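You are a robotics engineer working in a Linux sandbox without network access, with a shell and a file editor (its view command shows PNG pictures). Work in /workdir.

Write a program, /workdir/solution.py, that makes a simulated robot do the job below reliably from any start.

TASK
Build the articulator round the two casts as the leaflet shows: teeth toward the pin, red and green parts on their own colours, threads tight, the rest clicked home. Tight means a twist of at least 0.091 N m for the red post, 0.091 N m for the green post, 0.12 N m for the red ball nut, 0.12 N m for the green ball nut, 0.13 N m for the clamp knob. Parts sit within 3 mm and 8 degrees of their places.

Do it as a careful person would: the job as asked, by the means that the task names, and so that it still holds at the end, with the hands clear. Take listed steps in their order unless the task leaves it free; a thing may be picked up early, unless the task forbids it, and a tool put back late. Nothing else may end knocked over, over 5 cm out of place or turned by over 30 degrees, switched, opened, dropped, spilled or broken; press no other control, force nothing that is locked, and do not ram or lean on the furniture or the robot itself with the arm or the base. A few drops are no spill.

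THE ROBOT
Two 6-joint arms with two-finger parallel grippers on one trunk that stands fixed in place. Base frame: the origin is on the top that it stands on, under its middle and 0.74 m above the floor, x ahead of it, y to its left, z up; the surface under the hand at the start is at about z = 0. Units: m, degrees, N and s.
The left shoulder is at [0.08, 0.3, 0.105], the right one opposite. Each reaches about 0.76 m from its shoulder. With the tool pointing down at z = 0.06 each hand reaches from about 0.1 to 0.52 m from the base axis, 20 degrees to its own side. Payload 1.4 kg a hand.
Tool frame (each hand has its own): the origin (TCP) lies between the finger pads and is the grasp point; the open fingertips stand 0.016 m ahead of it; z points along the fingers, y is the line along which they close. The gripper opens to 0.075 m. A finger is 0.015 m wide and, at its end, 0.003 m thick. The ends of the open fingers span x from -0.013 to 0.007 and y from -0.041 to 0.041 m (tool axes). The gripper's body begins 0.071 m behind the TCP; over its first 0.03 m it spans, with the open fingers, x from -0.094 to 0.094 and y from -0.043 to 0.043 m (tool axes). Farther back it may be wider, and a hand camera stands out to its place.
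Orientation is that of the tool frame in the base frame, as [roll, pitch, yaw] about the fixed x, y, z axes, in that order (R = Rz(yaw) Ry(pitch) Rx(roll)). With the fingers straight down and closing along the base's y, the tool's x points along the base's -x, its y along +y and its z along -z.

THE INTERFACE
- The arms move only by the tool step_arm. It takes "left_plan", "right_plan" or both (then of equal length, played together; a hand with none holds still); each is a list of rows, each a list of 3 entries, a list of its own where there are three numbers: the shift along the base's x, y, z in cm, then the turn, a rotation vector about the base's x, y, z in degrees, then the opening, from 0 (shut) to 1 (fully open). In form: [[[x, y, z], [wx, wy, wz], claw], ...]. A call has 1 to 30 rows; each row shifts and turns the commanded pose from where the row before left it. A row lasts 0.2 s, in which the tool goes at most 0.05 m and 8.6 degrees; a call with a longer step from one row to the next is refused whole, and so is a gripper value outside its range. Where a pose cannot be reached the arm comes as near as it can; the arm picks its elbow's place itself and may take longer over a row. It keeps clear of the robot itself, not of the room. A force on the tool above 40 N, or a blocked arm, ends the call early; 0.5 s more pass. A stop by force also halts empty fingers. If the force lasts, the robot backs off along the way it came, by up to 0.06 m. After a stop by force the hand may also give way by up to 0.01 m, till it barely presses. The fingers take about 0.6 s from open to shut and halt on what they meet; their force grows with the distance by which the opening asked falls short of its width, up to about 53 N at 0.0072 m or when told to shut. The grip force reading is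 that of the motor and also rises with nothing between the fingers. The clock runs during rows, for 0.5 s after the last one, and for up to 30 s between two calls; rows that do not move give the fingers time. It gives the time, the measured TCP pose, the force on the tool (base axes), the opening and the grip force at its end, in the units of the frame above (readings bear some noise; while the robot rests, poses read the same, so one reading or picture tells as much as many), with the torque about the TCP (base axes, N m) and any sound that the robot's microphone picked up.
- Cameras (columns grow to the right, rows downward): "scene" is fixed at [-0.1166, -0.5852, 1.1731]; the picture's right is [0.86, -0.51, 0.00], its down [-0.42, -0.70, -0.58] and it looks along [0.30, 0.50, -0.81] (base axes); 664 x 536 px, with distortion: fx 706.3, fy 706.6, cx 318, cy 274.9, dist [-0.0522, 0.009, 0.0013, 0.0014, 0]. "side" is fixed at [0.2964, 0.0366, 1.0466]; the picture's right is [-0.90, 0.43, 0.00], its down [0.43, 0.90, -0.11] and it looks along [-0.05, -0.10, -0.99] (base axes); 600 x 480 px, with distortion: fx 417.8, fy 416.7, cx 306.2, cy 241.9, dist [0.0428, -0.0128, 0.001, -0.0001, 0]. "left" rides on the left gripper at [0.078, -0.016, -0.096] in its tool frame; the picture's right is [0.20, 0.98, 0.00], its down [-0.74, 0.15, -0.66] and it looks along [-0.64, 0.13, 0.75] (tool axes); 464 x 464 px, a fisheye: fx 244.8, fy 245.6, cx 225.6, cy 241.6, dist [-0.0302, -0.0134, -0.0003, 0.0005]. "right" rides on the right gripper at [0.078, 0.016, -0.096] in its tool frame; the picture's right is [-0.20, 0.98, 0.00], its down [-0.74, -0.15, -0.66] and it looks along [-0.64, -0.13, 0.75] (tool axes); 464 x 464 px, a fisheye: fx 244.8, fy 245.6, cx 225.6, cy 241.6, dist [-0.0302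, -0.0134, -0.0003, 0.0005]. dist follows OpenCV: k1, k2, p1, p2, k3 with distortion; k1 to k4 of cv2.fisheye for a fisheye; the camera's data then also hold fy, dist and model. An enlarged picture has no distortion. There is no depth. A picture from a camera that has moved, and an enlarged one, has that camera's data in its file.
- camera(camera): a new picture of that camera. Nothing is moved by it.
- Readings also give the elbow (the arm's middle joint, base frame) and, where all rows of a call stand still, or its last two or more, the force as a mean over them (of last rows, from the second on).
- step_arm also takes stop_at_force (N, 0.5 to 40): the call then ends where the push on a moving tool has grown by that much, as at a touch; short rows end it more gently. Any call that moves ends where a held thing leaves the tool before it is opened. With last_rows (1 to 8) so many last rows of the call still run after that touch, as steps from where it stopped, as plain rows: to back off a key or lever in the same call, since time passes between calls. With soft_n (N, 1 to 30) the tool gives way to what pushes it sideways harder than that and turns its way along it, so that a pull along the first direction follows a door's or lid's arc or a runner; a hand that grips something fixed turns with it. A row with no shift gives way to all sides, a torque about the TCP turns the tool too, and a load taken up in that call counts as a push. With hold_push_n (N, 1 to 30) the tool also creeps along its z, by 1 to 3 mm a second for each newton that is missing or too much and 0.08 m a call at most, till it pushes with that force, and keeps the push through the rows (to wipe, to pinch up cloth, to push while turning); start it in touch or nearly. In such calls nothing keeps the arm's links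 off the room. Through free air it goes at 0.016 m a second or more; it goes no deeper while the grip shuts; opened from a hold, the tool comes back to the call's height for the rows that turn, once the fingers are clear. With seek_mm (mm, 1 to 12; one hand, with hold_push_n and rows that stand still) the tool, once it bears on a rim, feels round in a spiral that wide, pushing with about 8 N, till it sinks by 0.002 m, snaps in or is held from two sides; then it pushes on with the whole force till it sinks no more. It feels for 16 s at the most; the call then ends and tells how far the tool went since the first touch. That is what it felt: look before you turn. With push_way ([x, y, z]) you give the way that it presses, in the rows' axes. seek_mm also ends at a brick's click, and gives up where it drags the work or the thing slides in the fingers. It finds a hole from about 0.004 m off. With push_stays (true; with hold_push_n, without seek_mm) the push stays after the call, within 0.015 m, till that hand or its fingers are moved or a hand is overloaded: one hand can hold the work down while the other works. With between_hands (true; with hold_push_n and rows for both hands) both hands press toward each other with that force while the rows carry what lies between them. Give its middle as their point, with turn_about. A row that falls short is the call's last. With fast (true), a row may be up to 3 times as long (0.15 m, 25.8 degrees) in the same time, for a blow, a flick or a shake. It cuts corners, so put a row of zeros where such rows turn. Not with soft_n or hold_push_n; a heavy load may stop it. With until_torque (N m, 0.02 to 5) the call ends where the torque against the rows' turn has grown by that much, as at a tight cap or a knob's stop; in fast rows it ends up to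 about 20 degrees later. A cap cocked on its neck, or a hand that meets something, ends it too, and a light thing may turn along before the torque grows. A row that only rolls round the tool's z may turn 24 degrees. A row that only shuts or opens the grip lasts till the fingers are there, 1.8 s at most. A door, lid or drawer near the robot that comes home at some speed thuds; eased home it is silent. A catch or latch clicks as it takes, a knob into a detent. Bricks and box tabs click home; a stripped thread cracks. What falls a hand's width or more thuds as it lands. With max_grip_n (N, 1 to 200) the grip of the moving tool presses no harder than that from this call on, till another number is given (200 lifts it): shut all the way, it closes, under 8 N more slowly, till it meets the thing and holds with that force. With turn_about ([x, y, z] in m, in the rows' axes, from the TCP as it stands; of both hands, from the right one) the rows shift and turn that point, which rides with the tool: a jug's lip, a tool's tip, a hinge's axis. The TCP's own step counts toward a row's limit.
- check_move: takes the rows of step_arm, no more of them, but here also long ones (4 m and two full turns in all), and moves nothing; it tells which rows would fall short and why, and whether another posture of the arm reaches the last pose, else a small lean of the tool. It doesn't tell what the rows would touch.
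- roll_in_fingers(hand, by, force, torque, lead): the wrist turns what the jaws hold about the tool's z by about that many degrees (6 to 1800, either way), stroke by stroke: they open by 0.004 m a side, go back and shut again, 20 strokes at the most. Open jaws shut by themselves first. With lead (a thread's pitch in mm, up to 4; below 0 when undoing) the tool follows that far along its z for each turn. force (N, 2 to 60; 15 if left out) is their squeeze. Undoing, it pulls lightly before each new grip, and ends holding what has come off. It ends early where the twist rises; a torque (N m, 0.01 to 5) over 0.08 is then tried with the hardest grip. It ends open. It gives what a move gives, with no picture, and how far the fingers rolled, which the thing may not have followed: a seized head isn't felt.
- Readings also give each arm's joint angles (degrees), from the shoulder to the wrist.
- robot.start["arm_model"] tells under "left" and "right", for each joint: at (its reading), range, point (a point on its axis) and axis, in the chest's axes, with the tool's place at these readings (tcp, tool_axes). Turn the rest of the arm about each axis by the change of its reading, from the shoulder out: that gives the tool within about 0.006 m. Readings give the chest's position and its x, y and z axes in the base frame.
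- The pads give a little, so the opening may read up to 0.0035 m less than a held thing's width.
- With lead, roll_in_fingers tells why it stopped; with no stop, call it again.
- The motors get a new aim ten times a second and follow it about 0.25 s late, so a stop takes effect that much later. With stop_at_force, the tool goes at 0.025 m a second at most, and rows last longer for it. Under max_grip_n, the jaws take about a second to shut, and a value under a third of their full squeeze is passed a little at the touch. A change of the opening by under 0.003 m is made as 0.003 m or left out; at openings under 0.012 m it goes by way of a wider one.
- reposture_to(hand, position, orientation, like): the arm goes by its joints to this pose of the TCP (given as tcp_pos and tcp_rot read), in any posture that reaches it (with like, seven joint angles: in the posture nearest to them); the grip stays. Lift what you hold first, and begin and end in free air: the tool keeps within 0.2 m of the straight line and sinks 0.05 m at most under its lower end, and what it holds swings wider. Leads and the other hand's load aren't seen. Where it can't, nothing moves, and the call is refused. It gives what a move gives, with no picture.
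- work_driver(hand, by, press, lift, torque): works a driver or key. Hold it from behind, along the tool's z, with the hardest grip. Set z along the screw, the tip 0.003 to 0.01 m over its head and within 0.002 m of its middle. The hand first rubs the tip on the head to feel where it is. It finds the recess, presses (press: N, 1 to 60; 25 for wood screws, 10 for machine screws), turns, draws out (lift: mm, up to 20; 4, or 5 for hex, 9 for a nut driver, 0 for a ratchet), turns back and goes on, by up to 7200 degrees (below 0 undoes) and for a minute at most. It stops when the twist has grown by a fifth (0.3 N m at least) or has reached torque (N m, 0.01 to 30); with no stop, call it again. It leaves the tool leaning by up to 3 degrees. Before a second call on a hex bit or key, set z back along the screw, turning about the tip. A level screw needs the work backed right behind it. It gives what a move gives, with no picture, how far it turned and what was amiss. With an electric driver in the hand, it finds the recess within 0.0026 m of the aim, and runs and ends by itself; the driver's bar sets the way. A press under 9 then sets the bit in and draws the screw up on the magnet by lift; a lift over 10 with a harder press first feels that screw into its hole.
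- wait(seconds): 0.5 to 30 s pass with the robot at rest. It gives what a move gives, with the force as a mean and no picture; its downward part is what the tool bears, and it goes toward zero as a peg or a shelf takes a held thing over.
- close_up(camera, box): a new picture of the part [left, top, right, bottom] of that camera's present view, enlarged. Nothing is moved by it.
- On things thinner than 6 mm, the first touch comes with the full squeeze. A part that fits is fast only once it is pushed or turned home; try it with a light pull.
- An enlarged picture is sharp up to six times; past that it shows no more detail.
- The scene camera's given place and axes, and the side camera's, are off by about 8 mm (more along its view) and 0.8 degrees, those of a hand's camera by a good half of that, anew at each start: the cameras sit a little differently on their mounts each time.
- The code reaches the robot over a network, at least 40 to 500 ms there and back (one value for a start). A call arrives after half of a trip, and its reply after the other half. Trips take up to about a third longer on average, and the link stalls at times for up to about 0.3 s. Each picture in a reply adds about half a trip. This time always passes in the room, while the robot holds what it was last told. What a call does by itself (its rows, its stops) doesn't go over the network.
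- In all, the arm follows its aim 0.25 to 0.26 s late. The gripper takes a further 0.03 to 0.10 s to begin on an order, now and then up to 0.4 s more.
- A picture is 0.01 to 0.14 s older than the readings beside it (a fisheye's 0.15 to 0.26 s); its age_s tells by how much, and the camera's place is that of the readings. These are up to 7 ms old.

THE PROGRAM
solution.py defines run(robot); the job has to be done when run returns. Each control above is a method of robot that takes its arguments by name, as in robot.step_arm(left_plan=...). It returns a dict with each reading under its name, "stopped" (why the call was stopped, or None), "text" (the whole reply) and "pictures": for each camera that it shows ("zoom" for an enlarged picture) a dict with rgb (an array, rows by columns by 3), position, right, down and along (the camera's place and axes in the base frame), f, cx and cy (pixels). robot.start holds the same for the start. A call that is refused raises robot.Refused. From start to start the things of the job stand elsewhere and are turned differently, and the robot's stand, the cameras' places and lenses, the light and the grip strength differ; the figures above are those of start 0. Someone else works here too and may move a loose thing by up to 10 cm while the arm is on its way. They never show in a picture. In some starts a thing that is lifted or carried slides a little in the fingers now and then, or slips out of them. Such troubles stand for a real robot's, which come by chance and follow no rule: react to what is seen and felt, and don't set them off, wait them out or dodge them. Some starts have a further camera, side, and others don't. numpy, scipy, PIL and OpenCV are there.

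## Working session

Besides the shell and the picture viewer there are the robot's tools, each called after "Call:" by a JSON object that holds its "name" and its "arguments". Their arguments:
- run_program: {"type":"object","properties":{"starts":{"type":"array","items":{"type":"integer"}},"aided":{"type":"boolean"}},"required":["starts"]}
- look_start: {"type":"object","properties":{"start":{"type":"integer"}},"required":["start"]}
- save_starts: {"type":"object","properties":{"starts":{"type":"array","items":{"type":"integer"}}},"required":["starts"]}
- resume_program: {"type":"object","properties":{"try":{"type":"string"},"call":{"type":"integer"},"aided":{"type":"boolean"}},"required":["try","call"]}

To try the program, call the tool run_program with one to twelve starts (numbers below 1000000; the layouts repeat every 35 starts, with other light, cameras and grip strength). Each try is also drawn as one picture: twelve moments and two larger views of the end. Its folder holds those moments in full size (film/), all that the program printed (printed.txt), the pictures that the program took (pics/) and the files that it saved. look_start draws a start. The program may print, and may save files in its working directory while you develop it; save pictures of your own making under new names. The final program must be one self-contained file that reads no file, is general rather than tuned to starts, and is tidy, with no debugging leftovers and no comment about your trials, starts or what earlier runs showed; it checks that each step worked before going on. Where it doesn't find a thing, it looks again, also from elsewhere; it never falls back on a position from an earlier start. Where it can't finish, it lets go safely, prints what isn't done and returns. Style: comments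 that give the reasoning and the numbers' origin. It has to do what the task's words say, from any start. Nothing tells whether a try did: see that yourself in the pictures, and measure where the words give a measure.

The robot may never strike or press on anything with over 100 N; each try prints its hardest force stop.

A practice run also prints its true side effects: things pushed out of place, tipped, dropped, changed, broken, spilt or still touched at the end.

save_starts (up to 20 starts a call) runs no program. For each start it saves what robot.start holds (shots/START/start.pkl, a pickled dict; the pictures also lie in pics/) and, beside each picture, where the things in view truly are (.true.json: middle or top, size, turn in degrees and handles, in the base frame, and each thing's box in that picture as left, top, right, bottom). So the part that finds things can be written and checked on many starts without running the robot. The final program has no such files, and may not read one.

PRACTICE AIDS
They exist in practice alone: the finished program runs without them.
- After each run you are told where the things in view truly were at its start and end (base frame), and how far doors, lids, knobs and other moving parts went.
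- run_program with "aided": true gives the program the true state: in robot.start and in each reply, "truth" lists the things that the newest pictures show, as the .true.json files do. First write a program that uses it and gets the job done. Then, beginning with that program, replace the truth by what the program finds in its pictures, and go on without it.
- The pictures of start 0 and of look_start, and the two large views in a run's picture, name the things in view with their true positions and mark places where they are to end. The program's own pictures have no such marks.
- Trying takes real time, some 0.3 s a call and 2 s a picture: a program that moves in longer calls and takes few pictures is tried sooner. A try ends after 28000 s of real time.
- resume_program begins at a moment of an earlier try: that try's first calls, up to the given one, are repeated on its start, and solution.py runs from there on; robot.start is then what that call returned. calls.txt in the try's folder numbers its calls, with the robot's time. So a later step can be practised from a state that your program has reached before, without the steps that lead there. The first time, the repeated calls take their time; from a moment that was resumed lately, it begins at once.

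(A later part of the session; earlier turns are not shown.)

```bash
cd /workdir; cat src/30_shape.py src/32_parts.py
```

```text
# ======================================================================================
# Shapes: edges to look for in pictures, and convex pieces that hide things and collide.
# ======================================================================================

# Colour classes. NONE stands for whatever lies behind a part, ANY for a surface of no fixed look.
NONE, ANY, BLUE, RED, GREEN, ORANGE, YELLOW, WOOD, BLACK, WHITE, STEEL = range(11)
# Hue, its half width (degrees) and the least saturation of the painted classes, from close-ups.
PAINTS = {BLUE: (213, 24, 0.17), RED: (358, 16, 0.30), GREEN: (138, 32, 0.25),
          ORANGE: (19, 11, 0.33), YELLOW: (46, 12, 0.28), WOOD: (30, 14, 0.17)}
EDGE_STEP = 1.0                                         # mm between two samples of an edge


def mirrored(half):
    """A whole outline, anticlockwise, from its right half listed front to back."""
    return list(half) + [(-x, y) for x, y in reversed(half)]


def octagon(half_x, half_y, cut):
    return mirrored([(half_x - cut, -half_y), (half_x, cut - half_y), (half_x, half_y - cut),
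                     (half_x - cut, half_y)])


def circle(radius, count):
    angles = np.arange(count) * 2 * math.pi / count
    return radius * np.c_[np.cos(angles), np.sin(angles)]


def at_height(outline, z):
    return np.c_[np.asarray(outline, float), np.full(len(outline), z)]


class Shape:
    """Built in millimetres by the methods below, then turned to metres by finish()."""

    def __init__(self):
        self.points, self.tangents = [], []
        self.cones, self.balls = [], []                 # their outlines depend on the viewpoint
        self.corners, self.colours = [], []             # one entry for each convex piece

    def piece(self, corners, colour):
        self.corners.append(np.asarray(corners, float))
        self.colours.append(colour)

    def edge(self, a, b):
        length = np.linalg.norm(b - a)
        count = max(1, round(length / EDGE_STEP))
        self.points.append(a + np.outer((np.arange(count) + 0.5) / count, b - a))
        self.tangents.append(np.tile((b - a) / length, (count, 1)))

    def loop(self, corners):
        for a, b in zip(corners, np.roll(corners, -1, 0)):
            self.edge(a, b)

    def ring(self, radius, z, at=(0, 0)):
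        around = circle(1, max(12, round(2 * math.pi * radius / EDGE_STEP)))
        self.points.append(at_height(around * radius + at, z))
        self.tangents.append(at_height(around[:, ::-1] * (-1, 1), 0))

    def slab(self, outline, low, high, colour, convex=None, top=None):
        """An upright prism. convex lists corner numbers that cut a hollow outline into convex
        pieces; top is the outline of the upper face where the walls lean."""
        under, over = at_height(outline, low), at_height(outline if top is None else top, high)
        self.loop(under)
        self.loop(over)
        for a, b in zip(under, over):
            self.edge(a, b)
        for numbers in convex or [list(range(len(outline)))]:
            self.piece(np.r_[under[numbers], over[numbers]], colour)

    def lathe(self, profile, colour, at=(0, 0)):
        """A convex solid of revolution through the (radius, z) points of profile."""
        for radius, z in profile:
            self.ring(radius, z, at)
        self.cones += [(*at, *a, *b) for a, b in zip(profile, profile[1:])]
        sides = 20 if max(radius for radius, _ in profile) > 5 else 10
        self.piece(np.vstack([at_height(circle(radius, sides) + at, z) for radius, z in profile]), colour)

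    def peg(self, radius, low, high, at=(0, 0), colour=STEEL, chamfer=1.0):
        self.lathe([(radius, low), (radius, high - chamfer), (radius - chamfer, high)], colour, at)

    def ball(self, radius, z, colour):
        self.balls.append((0, 0, z, radius))
        self.piece(np.vstack([at_height(circle(radius * math.cos(a), 12), z + radius * math.sin(a))
                              for a in np.radians([-75, -45, -15, 15, 45, 75])]), colour)

    def spot(self, radius, z, at=(0, 0), colour=ANY):
        """A painted disc or the mouth of a hole in a level face."""
        self.ring(radius, z, at)
        self.piece(np.vstack([at_height(circle(radius, 12) + at, z + d) for d in (-0.05, 0.05)]), colour)

    def finish(self):
        self.points = np.vstack(self.points) * MM
        self.tangents = np.vstack(self.tangents)
        self.cones = np.reshape(self.cones, (-1, 6)) * MM
        self.balls = np.reshape(self.balls, (-1, 4)) * MM
        self.corners = [corners * MM for corners in self.corners]
        self.colours = np.array(self.colours)
        planes = []
        for corners in self.corners:
            faces = ConvexHull(corners).equations
            planes.append(faces[np.unique(faces.round(5) + 0.0, axis=0, return_index=True)[1]])
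        self.planes = np.vstack(planes).astype(np.float32)
        self.first_plane = np.cumsum([0] + [len(p) for p in planes[:-1]])
        everything = np.vstack(self.corners)
        self.hull = everything[ConvexHull(everything).vertices]
        self.low, self.high = everything.min(0), everything.max(0)
        self.middle = (self.low + self.high) / 2
        self.radius = np.linalg.norm(self.hull - self.middle, axis=1).max()
        edges = self.outline(X)[0]
        edges = edges[np.unique((edges / (8 * MM)).round(), axis=0, return_index=True)[1]]
        self.spheres = np.c_[edges, np.full(len(edges), 2 * MM)]   # stand for it while it is carried
        return self

    def middle_of(self, colour):
        corners = np.vstack([corners for corners, own in zip(self.corners, self.colours) if own == colour])
        return (corners.min(0) + corners.max(0)) / 2

    def outline(self, eye):
        """Points and directions of all edges, with the limbs of round pieces as seen from eye."""
        points, tangents = [self.points], [self.tangents]
        for x, y, r0, z0, r1, z1 in self.cones:
            slope = (r1 - r0) / (z1 - z0)
            cosine = (r0 + slope * (eye[2] - z0)) / max(math.hypot(eye[0] - x, eye[1] - y), 1e-9)
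            count = round(abs(z1 - z0) / (EDGE_STEP * MM))
            if abs(cosine) < 1 and count > 1:
                for sign in (-1, 1):
                    angle = math.atan2(eye[1] - y, eye[0] - x) + sign * math.acos(cosine)
                    c, s = math.cos(angle), math.sin(angle)
                    a, b = np.array([[x + r0 * c, y + r0 * s, z0], [x + r1 * c, y + r1 * s, z1]])
                    points.append(a + np.outer((np.arange(count) + 0.5) / count, b - a))
                    tangents.append(np.tile(unit(b - a), (count, 1)))
        for *centre, radius in self.balls:
            sight = eye - centre
            sine = radius / np.linalg.norm(sight)
            axes, around = swing(Z, unit(sight)), circle(1, 36)
            points.append(centre + radius * at_height(around * math.sqrt(1 - sine ** 2), sine) @ axes.T)
            tangents.append(at_height(around[:, ::-1] * (-1, 1), 0) @ axes.T)
        return np.vstack(points), np.vstack(tangents)

    def cast(self, eye, rays):
        """For each ray eye + t * ray, the t at which it first meets the shape (or inf), and the piece."""
        closing = self.planes[:, :3] @ rays.T.astype(np.float32)
        closing[closing == 0] = 1e-12
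        t = -(self.planes[:, :3] @ eye + self.planes[:, 3]).astype(np.float32)[:, None] / closing
        enter = np.maximum.reduceat(np.where(closing < 0, t, -np.inf), self.first_plane)
        leave = np.minimum.reduceat(np.where(closing > 0, t, np.inf), self.first_plane)
        enter[(enter >= leave) | (enter < 0)] = np.inf
        return enter.min(0), enter.argmin(0)

    def distance(self, points):
        """Signed distance of points from the shape; it errs on the near side beyond corners."""
        heights = self.planes[:, :3] @ points.T.astype(np.float32) + self.planes[:, 3:]
        return np.maximum.reduceat(heights, self.first_plane).min(0)


# The parts, measured in enlarged pictures by fitting these very shapes to their edges. Each has z up as
# it sits in the articulator, its origin in its lowest face, x toward green and y toward the hinge.

T_SHAPE = [[0, 1, 2, 7, 8, 9], [2, 3, 4, 5, 6, 7]]      # the two convex pieces of a frame's outline
CAST_OUTLINE = mirrored([(10, -27), (23.3, -17.3), (29.7, -3.3), (29.7, 21), (23.2, 27)])


def lower_frame():
    s = Shape()
    s.slab(mirrored([(16, -80), (36, -30), (36, 28), (64, 40), (64, 70)]), 3.4, 15.5, BLUE, convex=T_SHAPE)
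    for x, colour in ((-1, RED), (1, GREEN)):
        s.spot(11.5, 15.5, (50 * x, 56), colour)
        s.peg(3, 15.5, 27, (50 * x, 56))
        s.peg(2.5, 15.5, 23, (21 * x, 0))
    s.peg(4, 15.5, 21.7, (0, -64), chamfer=1.5)
    return s.finish()


def post(colour):
    s = Shape()
    s.lathe([(8, 0), (8, 61.4), (7.4, 62)], colour)
    s.peg(3, 62, 79)
    s.spot(3.3, 0)
    return s.finish()


def cross_bar():
    s = Shape()
    s.slab(octagon(62, 9.9, 4.9), 0, 7.8, STEEL)
    for x in (-50, 50):
        s.spot(3.5, 7.8, (x, 0))
    return s.finish()


def ball_nut(colour):
    s = Shape()
    s.lathe([(8.85, 0), (8.85, 11), (7.7, 12)], colour)
    s.ball(6, 18.2, STEEL)
    s.spot(3.1, 0)
    return s.finish()


def black_plate():
    s = Shape()
    s.slab(octagon(29, 25, 8), 0, 7.9, BLACK)
    s.slab(octagon(10, 14, 2.8), 7.9, 13, BLACK, top=octagon(8.8, 12.8, 2.8))
    for x in (-21, 21):
        s.spot(3.1, 7.9, (x, 0))
    return s.finish()


def pin_table():
    s = Shape()
    s.lathe([(14, 1.8), (14, 9.3), (13.4, 9.9)], WHITE)
    s.piece(np.vstack([at_height(circle(11, 12), z) for z in (0, 1.8)]), ANY)
    s.spot(4.5, 0)
    return s.finish()


def horseshoe(s, colour, foot, shoulder, crown):
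    """Gum and teeth. Only the foot of the gum is a crisp edge."""
    gum = ([(0, -25), (13.5, -21.5), (23, -11), (28.7, 5), (28.7, 23)],
           [(0, -5.5), (3, -5.5), (6, -5.5), (13, 7), (17, 24.5)])
    teeth = ([(0, -20), (11, -17), (19, -8), (24, 4), (25, 16)], [(0, -16), (8, -13), (14, -6), (18, 5), (19, 17)])
    for side in (-1, 1):
        for k in range(4):
            s.piece(np.vstack([at_height(np.multiply(line[k:k + 2], (side, 1)), z)
                               for lines, z in ((gum, foot), (gum, shoulder), (teeth, crown)) for line in lines]), colour)
    return at_height(mirrored(gum[0] + gum[1][::-1])[:-1], foot)


def lower_cast():
    s = Shape()
    s.slab(CAST_OUTLINE, 0, 10.5, WHITE)
    s.loop(np.delete(horseshoe(s, YELLOW, 10.5, 19, 32.5), 9, 0))
    return s.finish()


def upper_cast():
    s = Shape()
    s.slab(CAST_OUTLINE, 22.8, 36.7, WHITE)
    s.slab(octagon(9.8, 14.2, 2.5), 36.7, 42, WHITE, top=octagon(8.8, 13.1, 2.5))
    horseshoe(s, BLUE, 22.8, 13, 0)
    return s.finish()


def orange_plate():
    s = Shape()
    s.slab(octagon(29, 25, 7.9), 0, 7.9, ORANGE)
    s.peg(3, 7.9, 30)
    s.peg(2.5, 7.9, 15, (0, -17))
    return s.finish()


def upper_frame():
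    s = Shape()
    s.slab(mirrored([(11, -75), (20, -26), (20, 28), (64, 42), (64, 70)]), 0, 12.9, BLUE, convex=T_SHAPE)
    for x in (-50, 50):
        s.peg(4, 12.9, 18.8, (x, 56), chamfer=1.5)
    s.peg(2.5, 12.9, 19.8, (0, 46))
    for radius, y in ((3.5, 0), (3, -17), (4.4, -64)):
        s.spot(radius, 12.9, (0, y))
    return s.finish()


def guide_pin():
    s = Shape()
    s.lathe([(1, 0), (3, 4), (3, 89.2)], STEEL)
    s.lathe([(6.9, 89.2), (6.9, 103)], YELLOW)
    return s.finish()


def clamp_knob():
    s = Shape()
    s.lathe([(12.8, 0.8), (12.8, 12.3), (11.5, 14)], BLACK)
    s.spot(3.1, 0)
    return s.finish()


def support_pin():
    s = Shape()
    s.lathe([(6, 0), (6, 32)], STEEL)
    s.lathe([(6.5, 32), (6.5, 37.2), (3.9, 40.2)], BLACK)
    s.spot(3.3, 0)
    return s.finish()


def joint_cap():
    s = Shape()
    s.lathe([(11, 0), (11, 8.2), (8.5, 10.8)], YELLOW)
    s.spot(4.6, 0)
    return s.finish()


def rack():
    """The loose board that the posts and the guide pin stand in; the red post is at its origin."""
    s = Shape()
    s.slab(np.add(octagon(101.8, 44, 4), (84.3, -24.4)), 0, 10, WOOD)
    s.slab(np.add(octagon(11, 11, 3), (168, 0)), 10, 40.5, WOOD)
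    s.lathe([(2.2, 10), (2.2, 18)], WOOD, (126, 0))
    return s.finish()


def finger(way):
    """In tool axes, with its gripping face at y = 0 and its back toward way times y."""
    s = Shape()
    sections = [np.array([[FINGER_FRONT, inner, z], [FINGER_FRONT, outer, z], [heel, outer, z], [heel, inner, z]])
                * (1, way, 1) for z, inner, outer, heel in FINGER_SECTIONS]
    s.loop(sections[0])
    for a, b in zip(sections, sections[1:]):
        s.piece(np.r_[a, b], BLACK)
        for k in (0, 1) if b is sections[-1] else (0, 1, 3):
            s.edge(a[k], b[k])
    return s.finish()
```

```bash
cd /workdir; cat src/36_belief.py src/38_kit.py src/44_camera.py
```

```text
# ======================================================================================
# What is believed about the arms, the cameras and the parts: one extended Kalman filter. The
# readings are off by degrees, so every picture of a part also calibrates the arm that took it.
# A twist is (speed at the base origin, turn), so that a point p moves by speed + turn x p.
# ======================================================================================

def skew(v):
    return np.array([[0, -v[2], v[1]], [v[2], 0, -v[0]], [-v[1], v[0], 0]])


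def twist_from_step(T):
    """Turns a step of pose T, as nudged() takes it, into a twist."""
    matrix = np.eye(6)
    matrix[:3, 3:] = skew(T[:3, 3])
    return matrix


class Node:
    """A pose within its parent's."""

    def __init__(self, value, parent=None):
        self.value, self.parent = value, parent

    @property
    def T(self):
        return self.value if self.parent is None else self.parent.T @ self.value

    def changed(self, value, step):
        return nudged(value, step)

    def twists(self):
        """The twist that each of its own unknowns gives it."""
        outer = np.eye(3) if self.parent is None else self.parent.T[:3, :3]
        return twist_from_step(self.T) @ np.kron(np.eye(2), outer)


class Body(Node):
    def __init__(self, shape, value, parent=None):
        super().__init__(value, parent)
        self.shape = shape


class Wrist(Node):
    """The true tool pose of an arm. Its unknowns are six joint offsets, six amounts of play, and
    how far joints 2 to 4 sag under the arm's weight (radians per N m)."""

    # The offsets are the task's "2 to 6 degrees"; play and sag were measured against a fixed part.
    PLAY = np.array([0.16, 0.1, 0.12, 0.1, 0.1, 0.16]) * DEG
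    SPREAD = np.r_[np.array([1.2, 1.2, 1.5, 2.0, 1.5, 3.0]) * DEG, PLAY, np.array([0.1, 0.25, 0.4]) * DEG]

    def __init__(self, side, reading):
        super().__init__(np.r_[np.zeros(12), np.array([0.05, 0.3, 0.3]) * DEG])
        self.side, self.reading = side, reading
        self.cache = None, None, None

    def error(self, reading):
        """True joint angles less the read ones."""
        error = self.value[:6] + self.value[6:12]
        error[1:4] += self.value[12:] * weight_torques(reading)
        return error

    @property
    def q(self):
        return self.reading + self.error(self.reading)

    @property
    def T(self):
        if self.cache[0] is not self.value or self.cache[1] is not self.reading:
            self.cache = self.value, self.reading, forward(self.side, self.q)
        return self.cache[2]

    def changed(self, value, step):
        return value + step

    def twists(self):
        joints = twist_from_step(self.T) @ jacobian(self.side, self.q)
        return np.c_[joints, joints, joints[:, 1:4] * weight_torques(self.reading)]


class Belief:
    """Evidence is first proposed, which moves the nodes, and then either accepted or rejected."""

    def __init__(self):
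        self.slots, self.covariance = {}, np.zeros((0, 0))
        self.before = self.step = self.after = None

    def add(self, node, spread):
        """Takes a node in, or forgets all that was known of it; spread are standard deviations."""
        if node not in self.slots:
            count = len(self.covariance)
            self.slots[node] = slice(count, count + len(spread))
            self.covariance = np.pad(self.covariance, (0, len(spread)))
        self.covariance[self.slots[node]] = self.covariance[:, self.slots[node]] = 0
        self.loosen(node, spread)

    def loosen(self, node, spread):
        spread = np.asarray(spread, float)
        self.covariance[self.slots[node], self.slots[node]] += np.diag(spread ** 2) if spread.ndim == 1 else spread

    def twists(self, node):
        """The twist that each unknown gives a node."""
        matrix = np.zeros((6, len(self.covariance)))
        while node is not None:
            if node in self.slots:
                matrix[:, self.slots[node]] = node.twists()
            node = node.parent
        return matrix

    def doubt(self, node, against=None, point=None):
        """Covariance of the shift (at point) and turn of a node as seen from another."""
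        rows = np.linalg.inv(twist_from_step(node.T if point is None else pose(point))) @ (
            self.twists(node) - self.twists(against))
        return rows @ self.covariance @ rows.T

    def hand_over(self, node, parent):
        """Gives a node another parent, leaving it where it is."""
        relative, T = self.twists(node) - self.twists(parent), node.T
        node.parent, node.value = parent, T if parent is None else inv(parent.T) @ T
        change = np.eye(len(self.covariance))
        change[self.slots[node]] = np.linalg.solve(node.twists(), relative)
        self.covariance = change @ self.covariance @ change.T

    def move_arm(self, wrist, reading):
        """A joint that has turned by a degree or so has taken up its play anew."""
        kept = np.exp(-np.abs(reading - wrist.reading) / (1.0 * DEG) - 0.03)
        scale = np.ones(len(self.covariance))
        scale[self.slots[wrist]][6:12] = kept
        self.covariance *= np.outer(scale, scale)
        drift = 0.15 * DEG * np.sqrt(np.abs(reading - wrist.reading))   # for all that this model leaves out
        self.loosen(wrist, np.r_[drift, wrist.PLAY * np.sqrt(1 - kept ** 2), np.zeros(3)])
        wrist.value, wrist.reading = wrist.value * scale[self.slots[wrist]], reading

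    def propose(self, evidence):
        """One Gauss-Newton step. Each item of evidence holds the rows that make a measured quantity
        of the unknowns, its information matrix, and that matrix times what the quantity lacks."""
        count = len(self.covariance)
        if self.before is None:
            self.before, self.step = {node: node.value for node in self.slots}, np.zeros(count)
        information, pull = np.zeros((count, count)), np.zeros(count)
        for rows, weight, lack in evidence:
            information += rows.T @ weight @ rows
            pull += rows.T @ lack
        used = np.flatnonzero(information.any(0))
        information, reach = information[np.ix_(used, used)], self.covariance[:, used]
        gain = reach @ np.linalg.inv(np.eye(len(used)) + information @ reach[used])
        self.step = gain @ (pull[used] + information @ self.step[used])
        self.after = gain @ information, reach
        for node, slot in self.slots.items():
            if self.step[slot].any() or node.value is not self.before[node]:
                node.value = node.changed(self.before[node], self.step[slot])

    def surprise(self):
        """By how many standard deviations the proposal moves the unknown that it moves most."""
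        return np.abs(self.step / np.sqrt(np.diag(self.covariance) + 1e-14)).max()

    def accept(self):
        covariance = self.covariance - self.after[0] @ self.after[1].T
        self.covariance, self.before = (covariance + covariance.T) / 2, None

    def reject(self):
        for node, value in (self.before or {}).items():
            node.value = value
        self.before = None

    def state(self, node, point, direction, lack, spread, against=None):
        """Accepts as known that a point of a node lies farther along a direction by lack."""
        row = np.r_[direction, np.cross(point, direction)] @ (self.twists(node) - self.twists(against))
        self.propose([(row[None], np.array([[spread ** -2.0]]), np.array([lack * spread ** -2.0]))])
        self.accept()



# ======================================================================================
# The kit: where each part belongs, how it may lie about, and where it can be held.
# ======================================================================================

ROUND = 24                                              # a round part is tried in so many spins


def leaning(degrees):
    """Which way is up, in the axes of a part that has fallen over by an angle about its x."""
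    return rot(X * degrees * DEG) @ Z


Grips = namedtuple("Grips", "pose width price")


def grips_at(sites, is_round):
    """The tool poses, in a part's axes, that hold it at the sites: from every side round the line of
    closing and to several depths. Deep holds at the first site are the cheapest."""
    grips = []
    for number, (point, line, width, (least, most)) in enumerate(sites):
        for angle, flip in itertools.product(np.arange(-180, 180, 7.5), (0,) if is_round else (0, 180)):
            axes = swing(Y, line) @ rot(Y * angle * DEG) @ TOOL_DOWN @ rot(Z * flip * DEG)
            for depth in np.linspace(least, most, 1 + min(5, round((most - least) / 1.3))):
                grips.append((pose(np.multiply(point, MM) + axes @ (Z * depth * MM - TIP), axes), width * MM,
                              0.3 * number + math.exp((least - depth) / 3)))
    return Grips(*map(np.array, zip(*grips))) if grips else None


class Part(Body):
    """Lengths are given in millimetres.

    seat: its place in the lower frame, and the part that carries it.
    spins: how many turns about z leave it the same.
    rests: which way may be up when it lies about, the usual ways first; rare ones follow after None.
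    grips: the point between the pads, the line of closing, the width, and the range of how far the
        fingertips may pass that point.
    travel: how far it goes down from first meeting a peg to its seat; thread: how much of that is screwed.
    """

    def __init__(self, name, shape, colour, seat, on=None, spins=1, rests=(0,), grips=(), travel=0, thread=0,
                 layings=()):
        super().__init__(shape, None)
        self.name, self.colour, self.on, self.spins = name, colour, on, spins
        self.seat, self.stages, self.thread = pose(np.multiply(seat, MM)), np.ravel(travel) * MM, thread * MM
        self.travel = self.stages[0]
        self.usual = list(rests).index(None) if None in rests else len(rests)
        self.rests = [leaning(rest) if np.isscalar(rest) else rest for rest in rests if rest is not None]
        self.layings = [(self.rests[0], 0.0)] + [(leaning(angle), 1.0) for angle in layings]
        self.grips = grips_at(grips, spins == ROUND)
        self.small = shape.radius < 0.025 or spins == ROUND   # such a one often lies on top of another
        self.score, self.home, self.turned = 0.0, False, 0.0

    def resting(self, up, yaws):
        """Its poses with that way up and its middle over the origin, one for each of the yaws."""
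        rotation = swing(up, Z) if up[2] > -0.999 else rot(X * math.pi)
        place = -rotation @ self.shape.middle
        place[2] = -(self.shape.hull @ up).min()
        return pose(rotation=rot(np.outer(yaws, Z))) @ pose(place, rotation)


def kit():
    """The parts in the order of the leaflet."""
    disc = (0, 38, None, 180, 90, 142)
    frame = Part("lower frame", lower_frame(), BLUE, (0, 0, 0))
    posts = [Part(name + " post", post(colour), colour, (x, 56, 16), frame, ROUND, (0, None, 90),
                  [((0, 0, 50), Y, 16, (4, 17))], travel=11, thread=4, layings=(90,))
             for name, colour, x in (("red", RED, -50), ("green", GREEN, 50))]
    bar = Part("cross bar", cross_bar(), STEEL, (0, 56, 78), frame, 2, (0, None, 90),
               [((x, 0, 3.9), Y, 19.8, (0, 3)) for x in (0, -25, 25)], travel=17)
    nuts = [Part(name + " ball nut", ball_nut(colour), colour, (x, 56, 86), on, ROUND, (90, 108, 0),
                 [((0, 0, 6.5), Y, 17.7, (1.5, 8))], travel=9, thread=4, layings=(0,))
            for name, colour, x, on in (("red", RED, -50, posts[0]), ("green", GREEN, 50, posts[1]))]
    plate_grips = [((0, 0, 4), X, 58, (0, 12)), ((0, 0, 4), Y, 50, (0, 12))]
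    black = Part("black plate", black_plate(), BLACK, (0, 0, 16), frame, 2, (0, None, 180, 90), plate_grips, travel=7)
    table = Part("pin table", pin_table(), WHITE, (0, -64, 16), frame, ROUND, disc,
                 [((0, 0, 5.5), Y, 28, (1.5, 8))], travel=6, layings=(90, 97))
    lower = Part("lower cast", lower_cast(), YELLOW, (0, 0, 24), black, 1, (0, None, 180, -90),
                 [((0, 5, 5.2), X, 59.4, (1.5, 12)), ((0, 0, 5.2), Y, 54, (1.5, 12))], travel=5)
    upper = Part("upper cast", upper_cast(), WHITE, (0, 0, 56.5), lower, 1, (0, None, 180, -90),
                 [((0, 5, 30), X, 59.4, (3, 12)), ((0, 0, 30), Y, 54, (3, 12))], travel=5)
    orange = Part("orange plate", orange_plate(), ORANGE, (0, 0, 93.5), upper, 1, (0, None, 139, -139, 90),
                  plate_grips, travel=5)
    top = Part("upper frame", upper_frame(), BLUE, (0, 0, 101.5), orange, 1, (0, None, 180, -90),
               [((0, 15, 6.5), X, 40, (1.5, 12))], travel=(22, 9))
    pin = Part("guide pin", guide_pin(), YELLOW, (0, -64, 26), top, ROUND, (0, None, -87),
               [((0, 0, 96), Y, 13.8, (3, 8))], travel=(89, 60, 30))
    knob = Part("clamp knob", clamp_knob(), BLACK, (0, 0, 114.5), orange, ROUND, disc,
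                [((0, 0, 6.5), Y, 25.6, (1.5, 8))], travel=9, thread=4, layings=(90, 97))
    support = Part("support pin", support_pin(), BLACK, (0, 46, 114.5), top, ROUND, (90, None, 0),
                   [((0, 0, 22), Y, 12, (1.5, 12))], travel=7)
    caps = [Part("joint cap", joint_cap(), YELLOW, (x, 56, 114.5), top, ROUND, (0, 38, 180, None, 90, 142),
                 [((0, 0, 4.5), Y, 22, (0, 8))], travel=6, layings=(90, 97)) for x in (-50, 50)]
    return [frame, *posts, bar, *nuts, black, table, lower, upper, orange, top, pin, knob, support, *caps]


def picture_pose(picture):
    u, _, v = np.linalg.svd(np.c_[picture["right"], picture["down"], picture["along"]])
    return pose(picture["position"], u @ v)


class Camera(Node):
    """Takes enlarged pictures, which have no distortion, of given places."""

    def __init__(self, robot, belief, name, wrist=None):
        picture = robot.start["pictures"][name]
        T = picture_pose(picture)
        super().__init__(T if wrist is None else inv(forward(name, wrist.reading)) @ T, wrist)
        self.robot, self.belief, self.name, self.lens, self.given = robot, belief, name, picture, self.value
        # The task puts a fixed camera 8 mm and 0.8 degrees off, and a hand's by a good half of that.
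        belief.add(self, np.repeat([8 * MM, 0.8 * DEG], 3) * (1.0 if wrist is None else 0.6))
        self.size = np.array(picture["rgb"].shape[1::-1])
        self.neutral = neutral_colour(picture["rgb"])

    def pixels(self, flat):
        """Where the whole picture shows the directions (x, y, 1), to a pixel or two."""
        lens, radius = self.lens, np.maximum(np.linalg.norm(flat, axis=-1, keepdims=True), 1e-9)
        bent = np.arctan(radius) if lens.get("model") == "fisheye" else radius
        k1, k2 = lens.get("dist", (0, 0))[:2]
        return (lens["cx"], lens["cy"]) + lens["f"] * flat / radius * bent * (1 + k1 * bent ** 2 + k2 * bent ** 4)

    def sees(self, points, border=8):
        local = apply(inv(self.T), points)
        pixels = self.pixels(local[..., :2] / np.maximum(local[..., 2:], 1e-3))
        return (local[..., 2] > 0.02) & ((pixels > border) & (pixels < self.size - border)).all(-1)

    def look(self, points, margin=0.0):
        """An enlarged picture of those of the points that are in view, or None."""
        points = np.reshape(points, (-1, 3))
        local = apply(inv(self.T), points[self.sees(points, 0)])
        if not len(local):
            return None
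        flat, room = local[:, :2] / local[:, 2:], margin / local[:, 2:]
        low, high = (flat - room).min(0), (flat + room).max(0)
        half = self.size * max(((high - low) / self.size).max(), 1 / (6 * self.lens["f"])) / 2
        # The picture is the rectangle round the box's straightened corners, so the box is the one
        # that fits inside the corners of the rectangle that is wanted.
        corners = self.pixels((low + high) / 2 + half * np.array([[[-1, -1], [1, -1]], [[-1, 1], [1, 1]]]))
        box = np.r_[np.maximum([corners[:, 0, 0].max(), corners[0, :, 1].max()], 0),
                    np.minimum([corners[:, 1, 0].min(), corners[1, :, 1].min()], self.size - 1)].round()
        if (box[2:] - box[:2]).min() < 12:
            return None
        picture = self.robot.close_up(camera=self.name, box=box.astype(int).tolist())["pictures"]["zoom"]
        if self.parent is not None:                     # the arm creeps, and the picture has the newest reading
            self.belief.move_arm(self.parent, inverse(self.name, picture_pose(picture) @ inv(self.given)))
        return View(picture["rgb"], picture["f"], (picture["cx"], picture["cy"]), self, self.neutral)
```

```bash
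cd /workdir; cat src/40_view.py src/50_arm.py
```

```text
# ======================================================================================
# Pictures, and fitting shapes to them by their edges.
# ======================================================================================

def ramp(value, low, high):
    return np.clip((value - low) / (high - low), 0, 1)


def sample(image, u, v):
    """Bilinear samples of an image at two equally shaped 2-D arrays of pixel places."""
    return cv2.remap(image, u.astype(np.float32), v.astype(np.float32), cv2.INTER_LINEAR,
                     borderMode=cv2.BORDER_REPLICATE)


def neutral_colour(rgb):
    """The colour that this camera gives to grey: the bench fills most of a whole picture."""
    pixels = rgb.reshape(-1, 3)[::7].astype(float)
    pixels = pixels[pixels.mean(1) > np.percentile(pixels.mean(1), 55)]
    return np.median(pixels / pixels.mean(1, keepdims=True), 0)


class View:
    """A picture without distortion. It is of use till its camera is next moved."""

    def __init__(self, rgb, focal, centre, camera, neutral, blur=0.7):
        self.focal, self.centre, self.camera = focal, np.asarray(centre, float), camera
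        self.size = np.array(rgb.shape[1::-1])
        self.image = cv2.GaussianBlur(rgb.astype(np.float32), (0, 0), blur) / np.float32(neutral)
        self.maps, self.valid, self.blockers = {}, None, np.zeros((0, 4))

    @property
    def T(self):
        return self.camera.T

    def project(self, points):
        local = apply(inv(self.T), points)
        return self.centre + self.focal * local[..., :2] / np.maximum(local[..., 2:], 1e-3)

    def rays(self, pixels):
        """Directions through pixels, scaled to unit depth."""
        flat = (np.asarray(pixels) - self.centre) / self.focal
        return np.concatenate([flat, np.ones_like(flat[..., :1])], -1) @ self.T[:3, :3].T

    def on_level(self, pixels, z):
        rays, eye = self.rays(pixels), self.T[:3, 3]
        return eye + rays * ((z - eye[2]) / np.minimum(rays[..., 2:], -1e-6))

    def shows(self, pixels, border=3):
        return ((pixels >= border) & (pixels < self.size - 1 - border)).all(-1)

    def unblocked(self, points):
        """Which points have none of the robot's spheres between them and the eye."""
        eye = self.T[:3, 3]
        sights, centres = points - eye, self.blockers[:, :3] - eye
        along = unit(sights) @ centres.T
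        return ~(((centres ** 2).sum(1) - along ** 2 < self.blockers[:, 3] ** 2) & (along > 0)
                 & (along < np.linalg.norm(sights, axis=1)[:, None])).any(1)

    def likeness(self, colour):
        """How well each pixel suits a colour class, from 0 to 1."""
        if "hsv" not in self.maps:
            hue, saturation, value = cv2.split(cv2.cvtColor(self.image, cv2.COLOR_RGB2HSV))
            # Grain gives dark pixels a false colour, so their saturation counts for less.
            self.maps["hsv"] = hue, saturation * value / (value + 10), value
        if colour not in self.maps:
            hue, saturation, value = self.maps["hsv"]
            if colour in PAINTS:
                middle, width, least = PAINTS[colour]
                off = np.abs((hue - middle + 180) % 360 - 180)
                like = ramp(off, 1.5 * width, 0.8 * width) * ramp(saturation, 0.7 * least, 1.3 * least)
            elif colour == BLACK:                       # it may shine nearly as bright as the bench
                like = ramp(saturation, 0.34, 0.18) * ramp(value / np.percentile(value[::4, ::4], 80), 1.0, 0.65)
            elif colour in (WHITE, STEEL):              # the thin shadow beside a part is much darker
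                like = ramp(saturation, 0.34, 0.18) * ramp(value / (cv2.blur(value, (31, 31)) + 1), 0.33, 0.55)
            else:
                like = np.ones_like(hue)
            self.maps[colour] = like.astype(np.float32)
        return self.maps[colour]

    def shade(self):
        """Brightness against that of the bench nearby."""
        if "shade" not in self.maps:
            self.likeness(ANY)
            _, saturation, value = self.maps["hsv"]
            coarse, grey = value[::8, ::8], saturation[::8, ::8] < 0.15
            level = np.median(coarse[grey]) if grey.any() else 128.0
            local = ndimage.median_filter(np.where(grey & (coarse > 0.45 * level), coarse, level), 15)
            self.maps["shade"] = value / (cv2.resize(local.astype(np.float32), value.shape[::-1]) + 1)
        return self.maps["shade"]

    def face_likeness(self, colour):
        """As likeness(), but stricter on black and white: it is for the middle of a face."""
        if colour == BLACK:
            return self.likeness(colour) * ramp(self.shade(), 0.9, 0.7)
        if colour == WHITE:
            return self.likeness(colour) * ramp(self.shade(), 0.6, 0.95)
        return self.likeness(colour)

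    def plain_edges(self):
        """The pixels of edges that have no paint beside them."""
        if "plain" not in self.maps:
            grey = cv2.GaussianBlur(self.image.mean(2), (0, 0), 1.0)
            slope = cv2.magnitude(cv2.Sobel(grey, -1, 1, 0), cv2.Sobel(grey, -1, 0, 1)) / 4 / (grey + 30)
            self.maps["plain"] = ramp(slope, 0.04, 0.08) * cv2.erode(self.likeness(STEEL) + self.likeness(BLACK),
                                                                     np.ones((5, 5))).clip(0, 1)
        return self.maps["plain"]

    def steps(self, colour, lone, shrink):
        """For a coarse search: 16 maps, one for each direction, of how well a place suits an edge that
        has the colour in that direction and, if lone, not in the other. They are shrunk by a factor."""
        def shrunk(image):
            return cv2.resize(image, None, fx=1 / shrink, fy=1 / shrink, interpolation=cv2.INTER_AREA)
        if ("slopes", shrink) not in self.maps:
            image = shrunk(self.image)
            du, dv = (cv2.Sobel(image, -1, 1 - k, k) / 4 / (image.mean(2, keepdims=True) + 30) for k in (0, 1))
            uu, uv, vv = (du * du).sum(2), (du * dv).sum(2), (dv * dv).sum(2)
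            squares = [c * c * uu + 2 * c * s * uv + s * s * vv for c, s in circle(1, 16)[:8].tolist()]
            self.maps["slopes", shrink] = [square / (square + 0.09 ** 2) * ramp(square / (uu + vv + 1e-9), 0.6, 0.9)
                                           for square in squares]
        if (colour, lone, shrink) not in self.maps:
            like, maps = shrunk(self.likeness(colour)), []
            for k, (c, s) in enumerate(circle(1.6, 16)):
                ahead, behind = (cv2.warpAffine(like, np.array([[1, 0, -g * c], [0, 1, -g * s]]), like.shape[::-1])
                                 for g in (1, -1))
                suits = self.maps["slopes", shrink][k % 8] * (0.15 + 0.85 * ahead)
                if lone and colour in PAINTS:
                    suits *= 1 - 0.7 * behind
                maps.append(cv2.GaussianBlur(cv2.dilate(suits, np.ones((3, 3))), (3, 3), 0.8))
            self.maps[colour, lone, shrink] = (np.array(maps) * 255).astype(np.uint8)
        return self.maps[colour, lone, shrink]


def first_hit(bodies, eye, rays):
    """Depth, colour class and body number of what each ray meets first."""
    depth = np.full(len(rays), np.inf)
    colour, number = np.full(len(rays), NONE), np.full(len(rays), -1)
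    directions = unit(rays)
    for n, body in enumerate(bodies):
        T, shape = body.T, body.shape
        middle = apply(T, shape.middle) - eye
        near = np.flatnonzero(middle @ middle - (directions @ middle) ** 2 < shape.radius ** 2)
        if len(near):
            t, piece = shape.cast((eye - T[:3, 3]) @ T[:3, :3], rays[near] @ T[:3, :3])
            nearer = t < depth[near]
            which = near[nearer]
            depth[which], colour[which], number[which] = t[nearer], shape.colours[piece[nearer]], n
    return depth, colour, number


class Edges:
    """Samples, a few pixels apart, of the edges of one body that a view should show."""

    BESIDE = 2.5                                        # px: past the blur of an edge

    def __init__(self, view, body, bodies, spacing=5.0, everywhere=False, blocked=True):
        self.view, self.body = view, body
        T, camera = body.T, view.T
        eye = camera[:3, 3]
        points, tangents = body.shape.outline((eye - T[:3, 3]) @ T[:3, :3])
        world = apply(T, points)
        pixels = view.project(world)
        along = view.project(world + tangents @ T[:3, :3].T * EDGE_STEP * MM) - pixels
        length = np.linalg.norm(along, axis=1)
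        depth = (world - eye) @ camera[:3, 2]
        keep = np.diff(np.floor(np.cumsum(np.minimum(length, spacing)) / spacing), prepend=0) > 0
        keep = np.flatnonzero(keep & (view.shows(pixels) | everywhere) & (depth > 0.02))
        met = first_hit(bodies, eye, view.rays(pixels[keep]))[0]
        keep = keep[(met > depth[keep] - 0.7 * MM) & (view.unblocked(world[keep]) if blocked else True)]
        self.points, self.pixels = points[keep], pixels[keep]
        self.normals = unit(along[keep][:, ::-1] * (1, -1))
        beside = np.r_[self.pixels - self.BESIDE * self.normals, self.pixels + self.BESIDE * self.normals]
        met, colour, number = (a.reshape(2, -1) for a in first_hit(bodies, eye, view.rays(beside)))
        self.colours = colour
        # Where only the shading changes, the light may well hide the edge.
        self.plain = (colour[0] != colour[1]) | (np.abs(np.diff(np.minimum(met, 9), axis=0)[0]) > 6 * MM)
        self.due = np.where(self.plain, 1.0, 0.25).astype(np.float32)

    def slide(self, shifts, shrink):
        """How well the edges suit the picture when moved by each of the shifts (in shrunk pixels)."""
        painted = np.isin(self.colours, list(PAINTS)) * 2 + (self.colours > ANY)
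        side = (painted[1] >= painted[0]).astype(int)
        colours, lone = np.maximum(self.colours[side, np.arange(len(side))], ANY), self.colours[0] != self.colours[1]
        toward = self.normals * (2 * side - 1)[:, None]
        direction = np.round(np.arctan2(toward[:, 1], toward[:, 0]) * 8 / math.pi).astype(int) % 16
        places = np.round((self.pixels + 0.5) / shrink - 0.5).astype(int)
        total = np.zeros(len(shifts), np.float32)
        for colour, alone in set(zip(colours.tolist(), lone.tolist())):
            rows, maps = (colours == colour) & (lone == alone), self.view.steps(colour, alone, shrink)
            u, v = ((places[rows, k, None] + shifts[:, k]).clip(0, maps.shape[2 - k] - 1) for k in (0, 1))
            total += self.due[rows] @ maps[direction[rows, None], v, u]
        return total / (255 * max(self.due.sum(), 1))

    def measure(self, reach):
        """Keeps the three best steps in the picture along each normal, within reach pixels."""
        view, count = self.view, len(self.points)
        if not count:
            self.offsets = self.quality = np.zeros((0, 3))
            return
        steps = np.arange(-reach - 2, reach + 3)
        u, v = (self.pixels[:, k, None] + self.normals[:, k, None] * steps for k in (0, 1))
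        du, dv = -1.5 * self.normals[:, 1:], 1.5 * self.normals[:, :1]
        before, profile, after = (sample(view.image, u + k * du, v + k * dv) for k in (-1, 0, 1))
        sideways = np.linalg.norm(after - before, axis=2)[:, 1:-1] * 2 / 3
        profile = (before + profile + after) / 3
        slope = np.linalg.norm(profile[:, 2:] - profile[:, :-2], axis=2)
        contrast = slope / (profile[:, 1:-1].mean(2) + 30)
        quality = contrast ** 2 / (contrast ** 2 + 0.09 ** 2)       # grain alone gives about 0.03
        quality *= ramp(sideways / (slope + 1e-6), 1.0, 0.45)
        u, v = u[:, 1:-1], v[:, 1:-1]
        for side, sign in ((0, -1), (1, 1)):
            du, dv = (sign * self.BESIDE * self.normals[:, k, None] for k in (0, 1))
            own, other = self.colours[side], self.colours[1 - side]
            for colour in set(own.tolist()) - {NONE, ANY}:
                rows = own == colour
                # Seen at a glancing angle, as near an outline, paint shines grey; so look farther in too.
                near, far = (sample(view.likeness(colour), (u + k * du)[rows], (v + k * dv)[rows]) for k in (1, 3))
                quality[rows] *= 0.15 + 0.85 * np.maximum(near, 0.7 * far)
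                rows &= other == NONE
                if colour in PAINTS and rows.any():                 # an outline has that paint on one side only
                    quality[rows] *= 1 - 0.7 * sample(view.likeness(colour), (u - du)[rows], (v - dv)[rows])
        left, here, right = slope[:, :-2], slope[:, 1:-1], slope[:, 2:]
        quality = quality[:, 1:-1] * ((here >= left) & (here > right))
        offsets = steps[2:-2] + 0.5 * (right - left) / np.maximum(2 * here - left - right, 1e-6)
        best = np.argsort(-quality * np.exp(-0.5 * (steps[2:-2] / reach) ** 2), 1)[:, :3]
        self.quality = np.take_along_axis(quality, best, 1)
        self.offsets = np.take_along_axis(offsets, best, 1).clip(-reach - 1, reach + 1)

    def misses(self, tolerance):
        """For the present poses: world points, their misses in pixels, and how far to trust these."""
        world = apply(self.body.T, self.points)
        moved = ((self.view.project(world) - self.pixels) * self.normals).sum(1)
        misses = self.offsets - moved[:, None]
        trust = self.quality / (1 + (misses / tolerance) ** 2) ** 2
        best = trust.argmax(1)[:, None]
        return world, np.take_along_axis(misses, best, 1)[:, 0], np.take_along_axis(trust, best, 1)[:, 0]

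    def support(self, tolerance=2.0):
        """How much of the edges that must show was found, and how much there is of them."""
        return self.due @ self.misses(tolerance)[2], self.due.sum()

    def equations(self, tolerance):
        """Normal equations for a twist of the body against the camera."""
        world, miss, trust = self.misses(tolerance)
        camera = self.view.T
        local = apply(inv(camera), world)
        scale = self.view.focal / local[:, 2]
        across = (self.normals * local[:, :2]).sum(1) / local[:, 2]
        gradient = (np.c_[self.normals, -across] * scale[:, None]) @ camera[:3, :3].T
        rows = np.c_[gradient, np.cross(world, gradient)]
        # Rounded corners and the shapes' own errors are alike all along an edge, so a sample counts as
        # good to a pixel or 0.25 mm at best, and no body for more than 60 samples.
        weight = trust * np.where(self.plain, 1, 0.6)
        weight /= max(1, weight.sum() / 60) * np.maximum(max(1, 0.5 * tolerance), 0.25 * MM * scale) ** 2
        return (rows.T * weight) @ rows, (rows.T * weight) @ miss


def square_of(reach, step=1):
    line = np.arange(-(reach // step), reach // step + 1) * step
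    return np.stack(np.meshgrid(line, line), -1).reshape(-1, 2)


def catch(belief, view, group, bodies):
    """Evidence of where in the picture a group of bodies is, from sliding their edges as far as the
    first of them is in doubt."""
    body, camera = group[0], view.T
    middle = apply(body.T, body.shape.middle)
    local = apply(inv(camera), middle)
    local[2] = max(local[2], 0.05)
    gradient = np.c_[np.eye(2), -local[:2] / local[2]] @ camera[:3, :3].T * view.focal / local[2]
    doubt = gradient @ belief.doubt(body, view.camera, middle)[:3, :3] @ gradient.T + np.eye(2)
    reach = 3.5 * math.sqrt(np.linalg.eigvalsh(doubt)[1])
    sets = [Edges(view, member, bodies, 8.0) for member in group] if reach > 9 else []
    count = sum(len(edges.points) for edges in sets)
    if count < 8:
        return []
    shrink = int(np.clip(round(0.6 * MM * view.focal / local[2]), 2, 4))
    shifts = square_of(min(int(reach / shrink), 70))
    far = ((shifts @ np.linalg.inv(doubt)) * shifts).sum(1) * shrink ** 2
    shifts, far = shifts[far < 16], far[far < 16]
    scores = sum(edges.slide(shifts, shrink) * len(edges.points) for edges in sets) / count
    shift = shifts[np.argmax(scores - 0.004 * far)] * shrink
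    rows = np.c_[gradient, np.cross(middle, gradient)] @ (belief.twists(body) - belief.twists(view.camera))
    return [(rows, np.eye(2) / shrink ** 2, shift / shrink ** 2)]


def fit(belief, view, group, others=(), reach=10, slide=True, rounds=1):
    """Proposes the belief that lays the edges of a group of bodies on those in a view; others only
    hide them. Returns for each how much of its edges was found, and how much of them should show."""
    bodies = list(group) + [body for body in others if body not in group]
    belief.propose(catch(belief, view, group, bodies) if slide else [])
    for reach in [reach] * rounds + [6] * (reach > 9) + [4, 3]:
        sets = [Edges(view, body, bodies, 5.0 if reach < 8 else 7.0) for body in group]
        for edges in sets:
            edges.measure(reach)
        for tolerance in np.array([0.8, 0.55, 0.4, 0.4]) * reach:
            belief.propose([(belief.twists(edges.body) - belief.twists(view.camera), *edges.equations(tolerance))
                            for edges in sets if len(edges.points)])
    return np.array([edges.support() for edges in sets])


# ======================================================================================
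# Moving an arm. Joint angles are true ones, as believed, unless they are called readings.
# ======================================================================================

FULL_OPENING = 0.075
# Fitted to the logged aims, readings and forces of many moves: the stiffness of the joints (N m per
# radian), and how far a sliding joint trails its aim (give or take 0.2 degrees).
STIFFNESS = np.array([80, 80, 80, 10, 10, 10])
LAG = np.array([0.4, 0.85, 1.0, 0.82, 0.84, 1.0]) * DEG


def read_pose(reply, side):
    return pose(reply[side + "_tcp_pos"], Rotation.from_euler("xyz", reply[side + "_tcp_rot"], degrees=True).as_matrix())


def joint_line(*stations, step=2 * DEG):
    return np.vstack([stations[0]] + [np.linspace(a, b, 2 + int(np.abs(b - a).max() / step))[1:]
                                      for a, b in zip(stations, stations[1:])])


class Arm:
    def __init__(self, robot, belief, side):
        self.robot, self.belief, self.side = robot, belief, side
        self.aim = read_pose(robot.start, side)         # the commanded pose, which the rows count from
        self.wrist = Wrist(side, inverse(side, self.aim))
        belief.add(self.wrist, Wrist.SPREAD)
        self.camera = Camera(robot, belief, side, self.wrist)
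        self.fingers = [Body(finger(way), np.eye(4), self.wrist) for way in (-1, 1)]
        self.opening, self.load, self.held_width, self.clicks = FULL_OPENING, None, 0.0, 0
        self.lags = np.array([LAG, LAG])                # for joints that turn backward and forward
        # Turned to its own side and drawn up, it is out of the other's way and of the fixed cameras'.
        self.parking = np.array([95 if side == "left" else -95, -25, 94, 80, 0, 0]) * DEG
        self.note(robot.start)

    def note(self, reply):
        self.reply, self.width = reply, reply[self.side + "_gripper_width"]
        self.force, self.torque = (np.array(reply[self.side + name]) for name in ("_wrist_force", "_torque"))
        self.clicks += "click" in reply.get("text", "")
        self.belief.move_arm(self.wrist, inverse(self.side, read_pose(reply, self.side)))
        for body, way in zip(self.fingers, (-1, 1)):
            body.value = pose(Y * way * self.width / 2)

    def spheres(self, q):
        """Its bulk in a posture, without the thin blades of the fingers."""
        fingers = finger_spheres(self.width)
        hand = np.vstack([fingers[fingers[:, 3] > 0.012], hand_spheres(self.side)])
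        return np.vstack([placed(forward(self.side, q), hand), link_spheres(self.side, q)])

    def reading_for(self, q):
        return q - self.wrist.error(q - self.wrist.error(q))

    def room(self, q):
        """As joint_room(), for the readings that go with these angles."""
        return joint_room(q - self.wrist.value[:6])

    def send(self, aims, **options):
        """Plays one row for each of the joint aims. Tells whether all of them were carried out."""
        rows, longest = [], 3 if options.get("fast") else 1
        for q in aims:
            T = forward(self.side, np.clip(q, JOINT_LOW, JOINT_HIGH))
            step = difference(T, self.aim)
            count = 1 + int(max(np.linalg.norm(step[:3]) / 0.048, np.linalg.norm(step[3:]) / (8.4 * DEG)) / longest)
            rows += [[(step[:3] * 100 / count).tolist(), (step[3:] / DEG / count).tolist(),
                      self.opening / FULL_OPENING]] * count
            self.aim = T
        for first in range(0, len(rows), 30):
            self.note(self.robot.step_arm(**{self.side + "_plan": rows[first:first + 30]}, **options))
            if self.reply["stopped"] or "out of reach" in self.reply["text"]:
                self.regain_aim()
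                return False
        return True

    def regain_aim(self):
        """After a call that ended early the commanded pose is known only if the reply tells of it."""
        reply, self.aim = self.reply, read_pose(self.reply, self.side)
        if "now the measured one" not in reply["text"]:
            try:
                self.note(self.robot.reposture_to(hand=self.side, position=reply[self.side + "_tcp_pos"],
                                                  orientation=reply[self.side + "_tcp_rot"],
                                                  like=reply[self.side + "_joint angles"]))
            except self.robot.Refused:
                pass

    def lead(self):
        return inverse(self.side, self.aim) - self.wrist.reading

    def lag(self, way):
        """How far the aim must be ahead for the joints to slide in the ways given by signs."""
        return way * np.where(way > 0, self.lags[1], self.lags[0])

    def follow(self, path, speed=0.045, push=None, **options):
        """Moves along a dense joint path, speed metres a row at most and gently at both ends. With push,
        a point and a force, the hand is in touch with something."""
        readings = np.array([self.wrist.reading] + [self.reading_for(q) for q in path[1:]])
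        poses = forward(self.side, readings)
        steps = np.array([difference(b, a) for a, b in zip(poses, poses[1:])])
        # The longest turn of a row, 8.6 degrees, counts as much as its longest shift, 0.05 m.
        lengths = np.maximum(np.linalg.norm(steps[:, :3], axis=1), np.linalg.norm(steps[:, 3:], axis=1) / 3.1) + 1e-9
        gone = np.cumsum(lengths) - lengths / 2
        rows = np.r_[0, np.cumsum(lengths / np.minimum(speed, 0.004 + 0.7 * np.minimum(gone, lengths.sum() - gone)))]
        times = np.linspace(0, rows[-1], 2 + int(rows[-1]))
        readings = np.stack([np.interp(times, rows, column) for column in readings.T], 1)
        aims, way, run = [], np.zeros(6), np.zeros(6)
        for before, after in zip(readings, readings[1:]):
            way = np.where(np.abs(after - before) > 0.02 * DEG, np.sign(after - before), way)
            run = np.maximum(run * way, 0) * way + after - before
            aims.append(after + self.lag(way) + (self.bias_for(*push, after + self.wrist.error(after)) if push else 0))
        done = self.send(aims + aims[-1:], **options)
        if done and not push:                           # friction differs with the start, the posture and the load
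            short = np.clip((readings[-1] - self.wrist.reading) * way, -LAG, LAG) * (np.abs(run) > 0.3 * DEG)
            self.lags = np.clip(self.lags + 0.5 * short * np.array([way < 0, way > 0]), 0.2 * LAG, 2.5 * LAG)
        return done

    def line_to(self, T):
        """The joint path that takes the tool straight to T, leaning it only where it must."""
        start = self.wrist.T
        step = difference(T, start)
        count = 2 + int(max(np.linalg.norm(step[:3]) / (3 * MM), np.linalg.norm(step[3:]) / (2 * DEG)))
        poses = np.array([nudged(start, step * share) for share in np.linspace(0, 1, count)])
        path = inverse(self.side, poses)
        if self.room(path[1:]).min() < 0:
            path = np.where(self.room(path)[:, None] < 0, inverse_leaning(self.side, poses), path)
        if np.isnan(path).any():
            raise Setback("the arm does not reach")
        return path

    def point_jacobian(self, point, q=None):
        q = self.wrist.q if q is None else q
        matrix = jacobian(self.side, q)
        matrix[:3] += np.cross(matrix[3:].T, point - forward(self.side, q)[:3, 3]).T
        return matrix

    def fine_turns(self, point, shift, turn):
        """The turns of joints 2, 4, 5 and 6 that shift a point of the hand and turn it about the
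        vertical. The wrist joints run smoothly, and joint 2 alone makes the last way down."""
        turns = np.zeros(6)
        turns[[1, 3, 4, 5]] = np.linalg.solve(self.point_jacobian(point)[np.ix_([0, 1, 2, 5], [1, 3, 4, 5])],
                                              np.r_[shift, turn])
        return turns

    def bias_for(self, point, force, q=None):
        """How far the aim must lie beyond the joints for a point of the hand to exert a force."""
        return self.point_jacobian(point, q)[:3].T @ force / STIFFNESS

    def creep(self, turns):
        """Turns joints by small angles, watching the readings; the others are left at rest."""
        goal = self.wrist.reading + turns
        for _ in range(5):
            miss = (goal - self.wrist.reading) * (turns != 0)
            way = np.sign(miss) * (np.abs(miss) > np.array([1, 2, 2, 1, 1, 3]) * 0.05 * DEG)
            if not way.any():
                break
            # A joint that is already being dragged the right way follows further; any other is led
            # a little short, since taking an overshoot back is the harder thing.
            lead = np.where(self.lead() * way > 0.6 * np.abs(self.lag(way)), self.lead() + 0.03 * DEG * way, 0.8 * self.lag(way))
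            self.send([self.wrist.reading + (lead + miss) * (way != 0)] * 2)
        self.relax()

    def sink(self, angle, bias=0.0):
        """Lowers the hand by joint 2 alone, so that friction holds the others where they were set."""
        start, second = self.wrist.reading, np.eye(6)[1]
        shares = np.linspace(0, 1, 3 + int(abs(angle) / (0.5 * DEG)))[1:]
        aims = [start + self.lag(second * np.sign(angle)) + second * angle * share for share in shares]
        return self.send(aims + [aims[-1] + bias / 2, aims[-1] + bias])

    def relax(self):
        self.send([self.wrist.reading])

    def set_grip(self, opening, **options):
        self.opening = float(opening)
        return self.send([inverse(self.side, self.aim)], **options)
```

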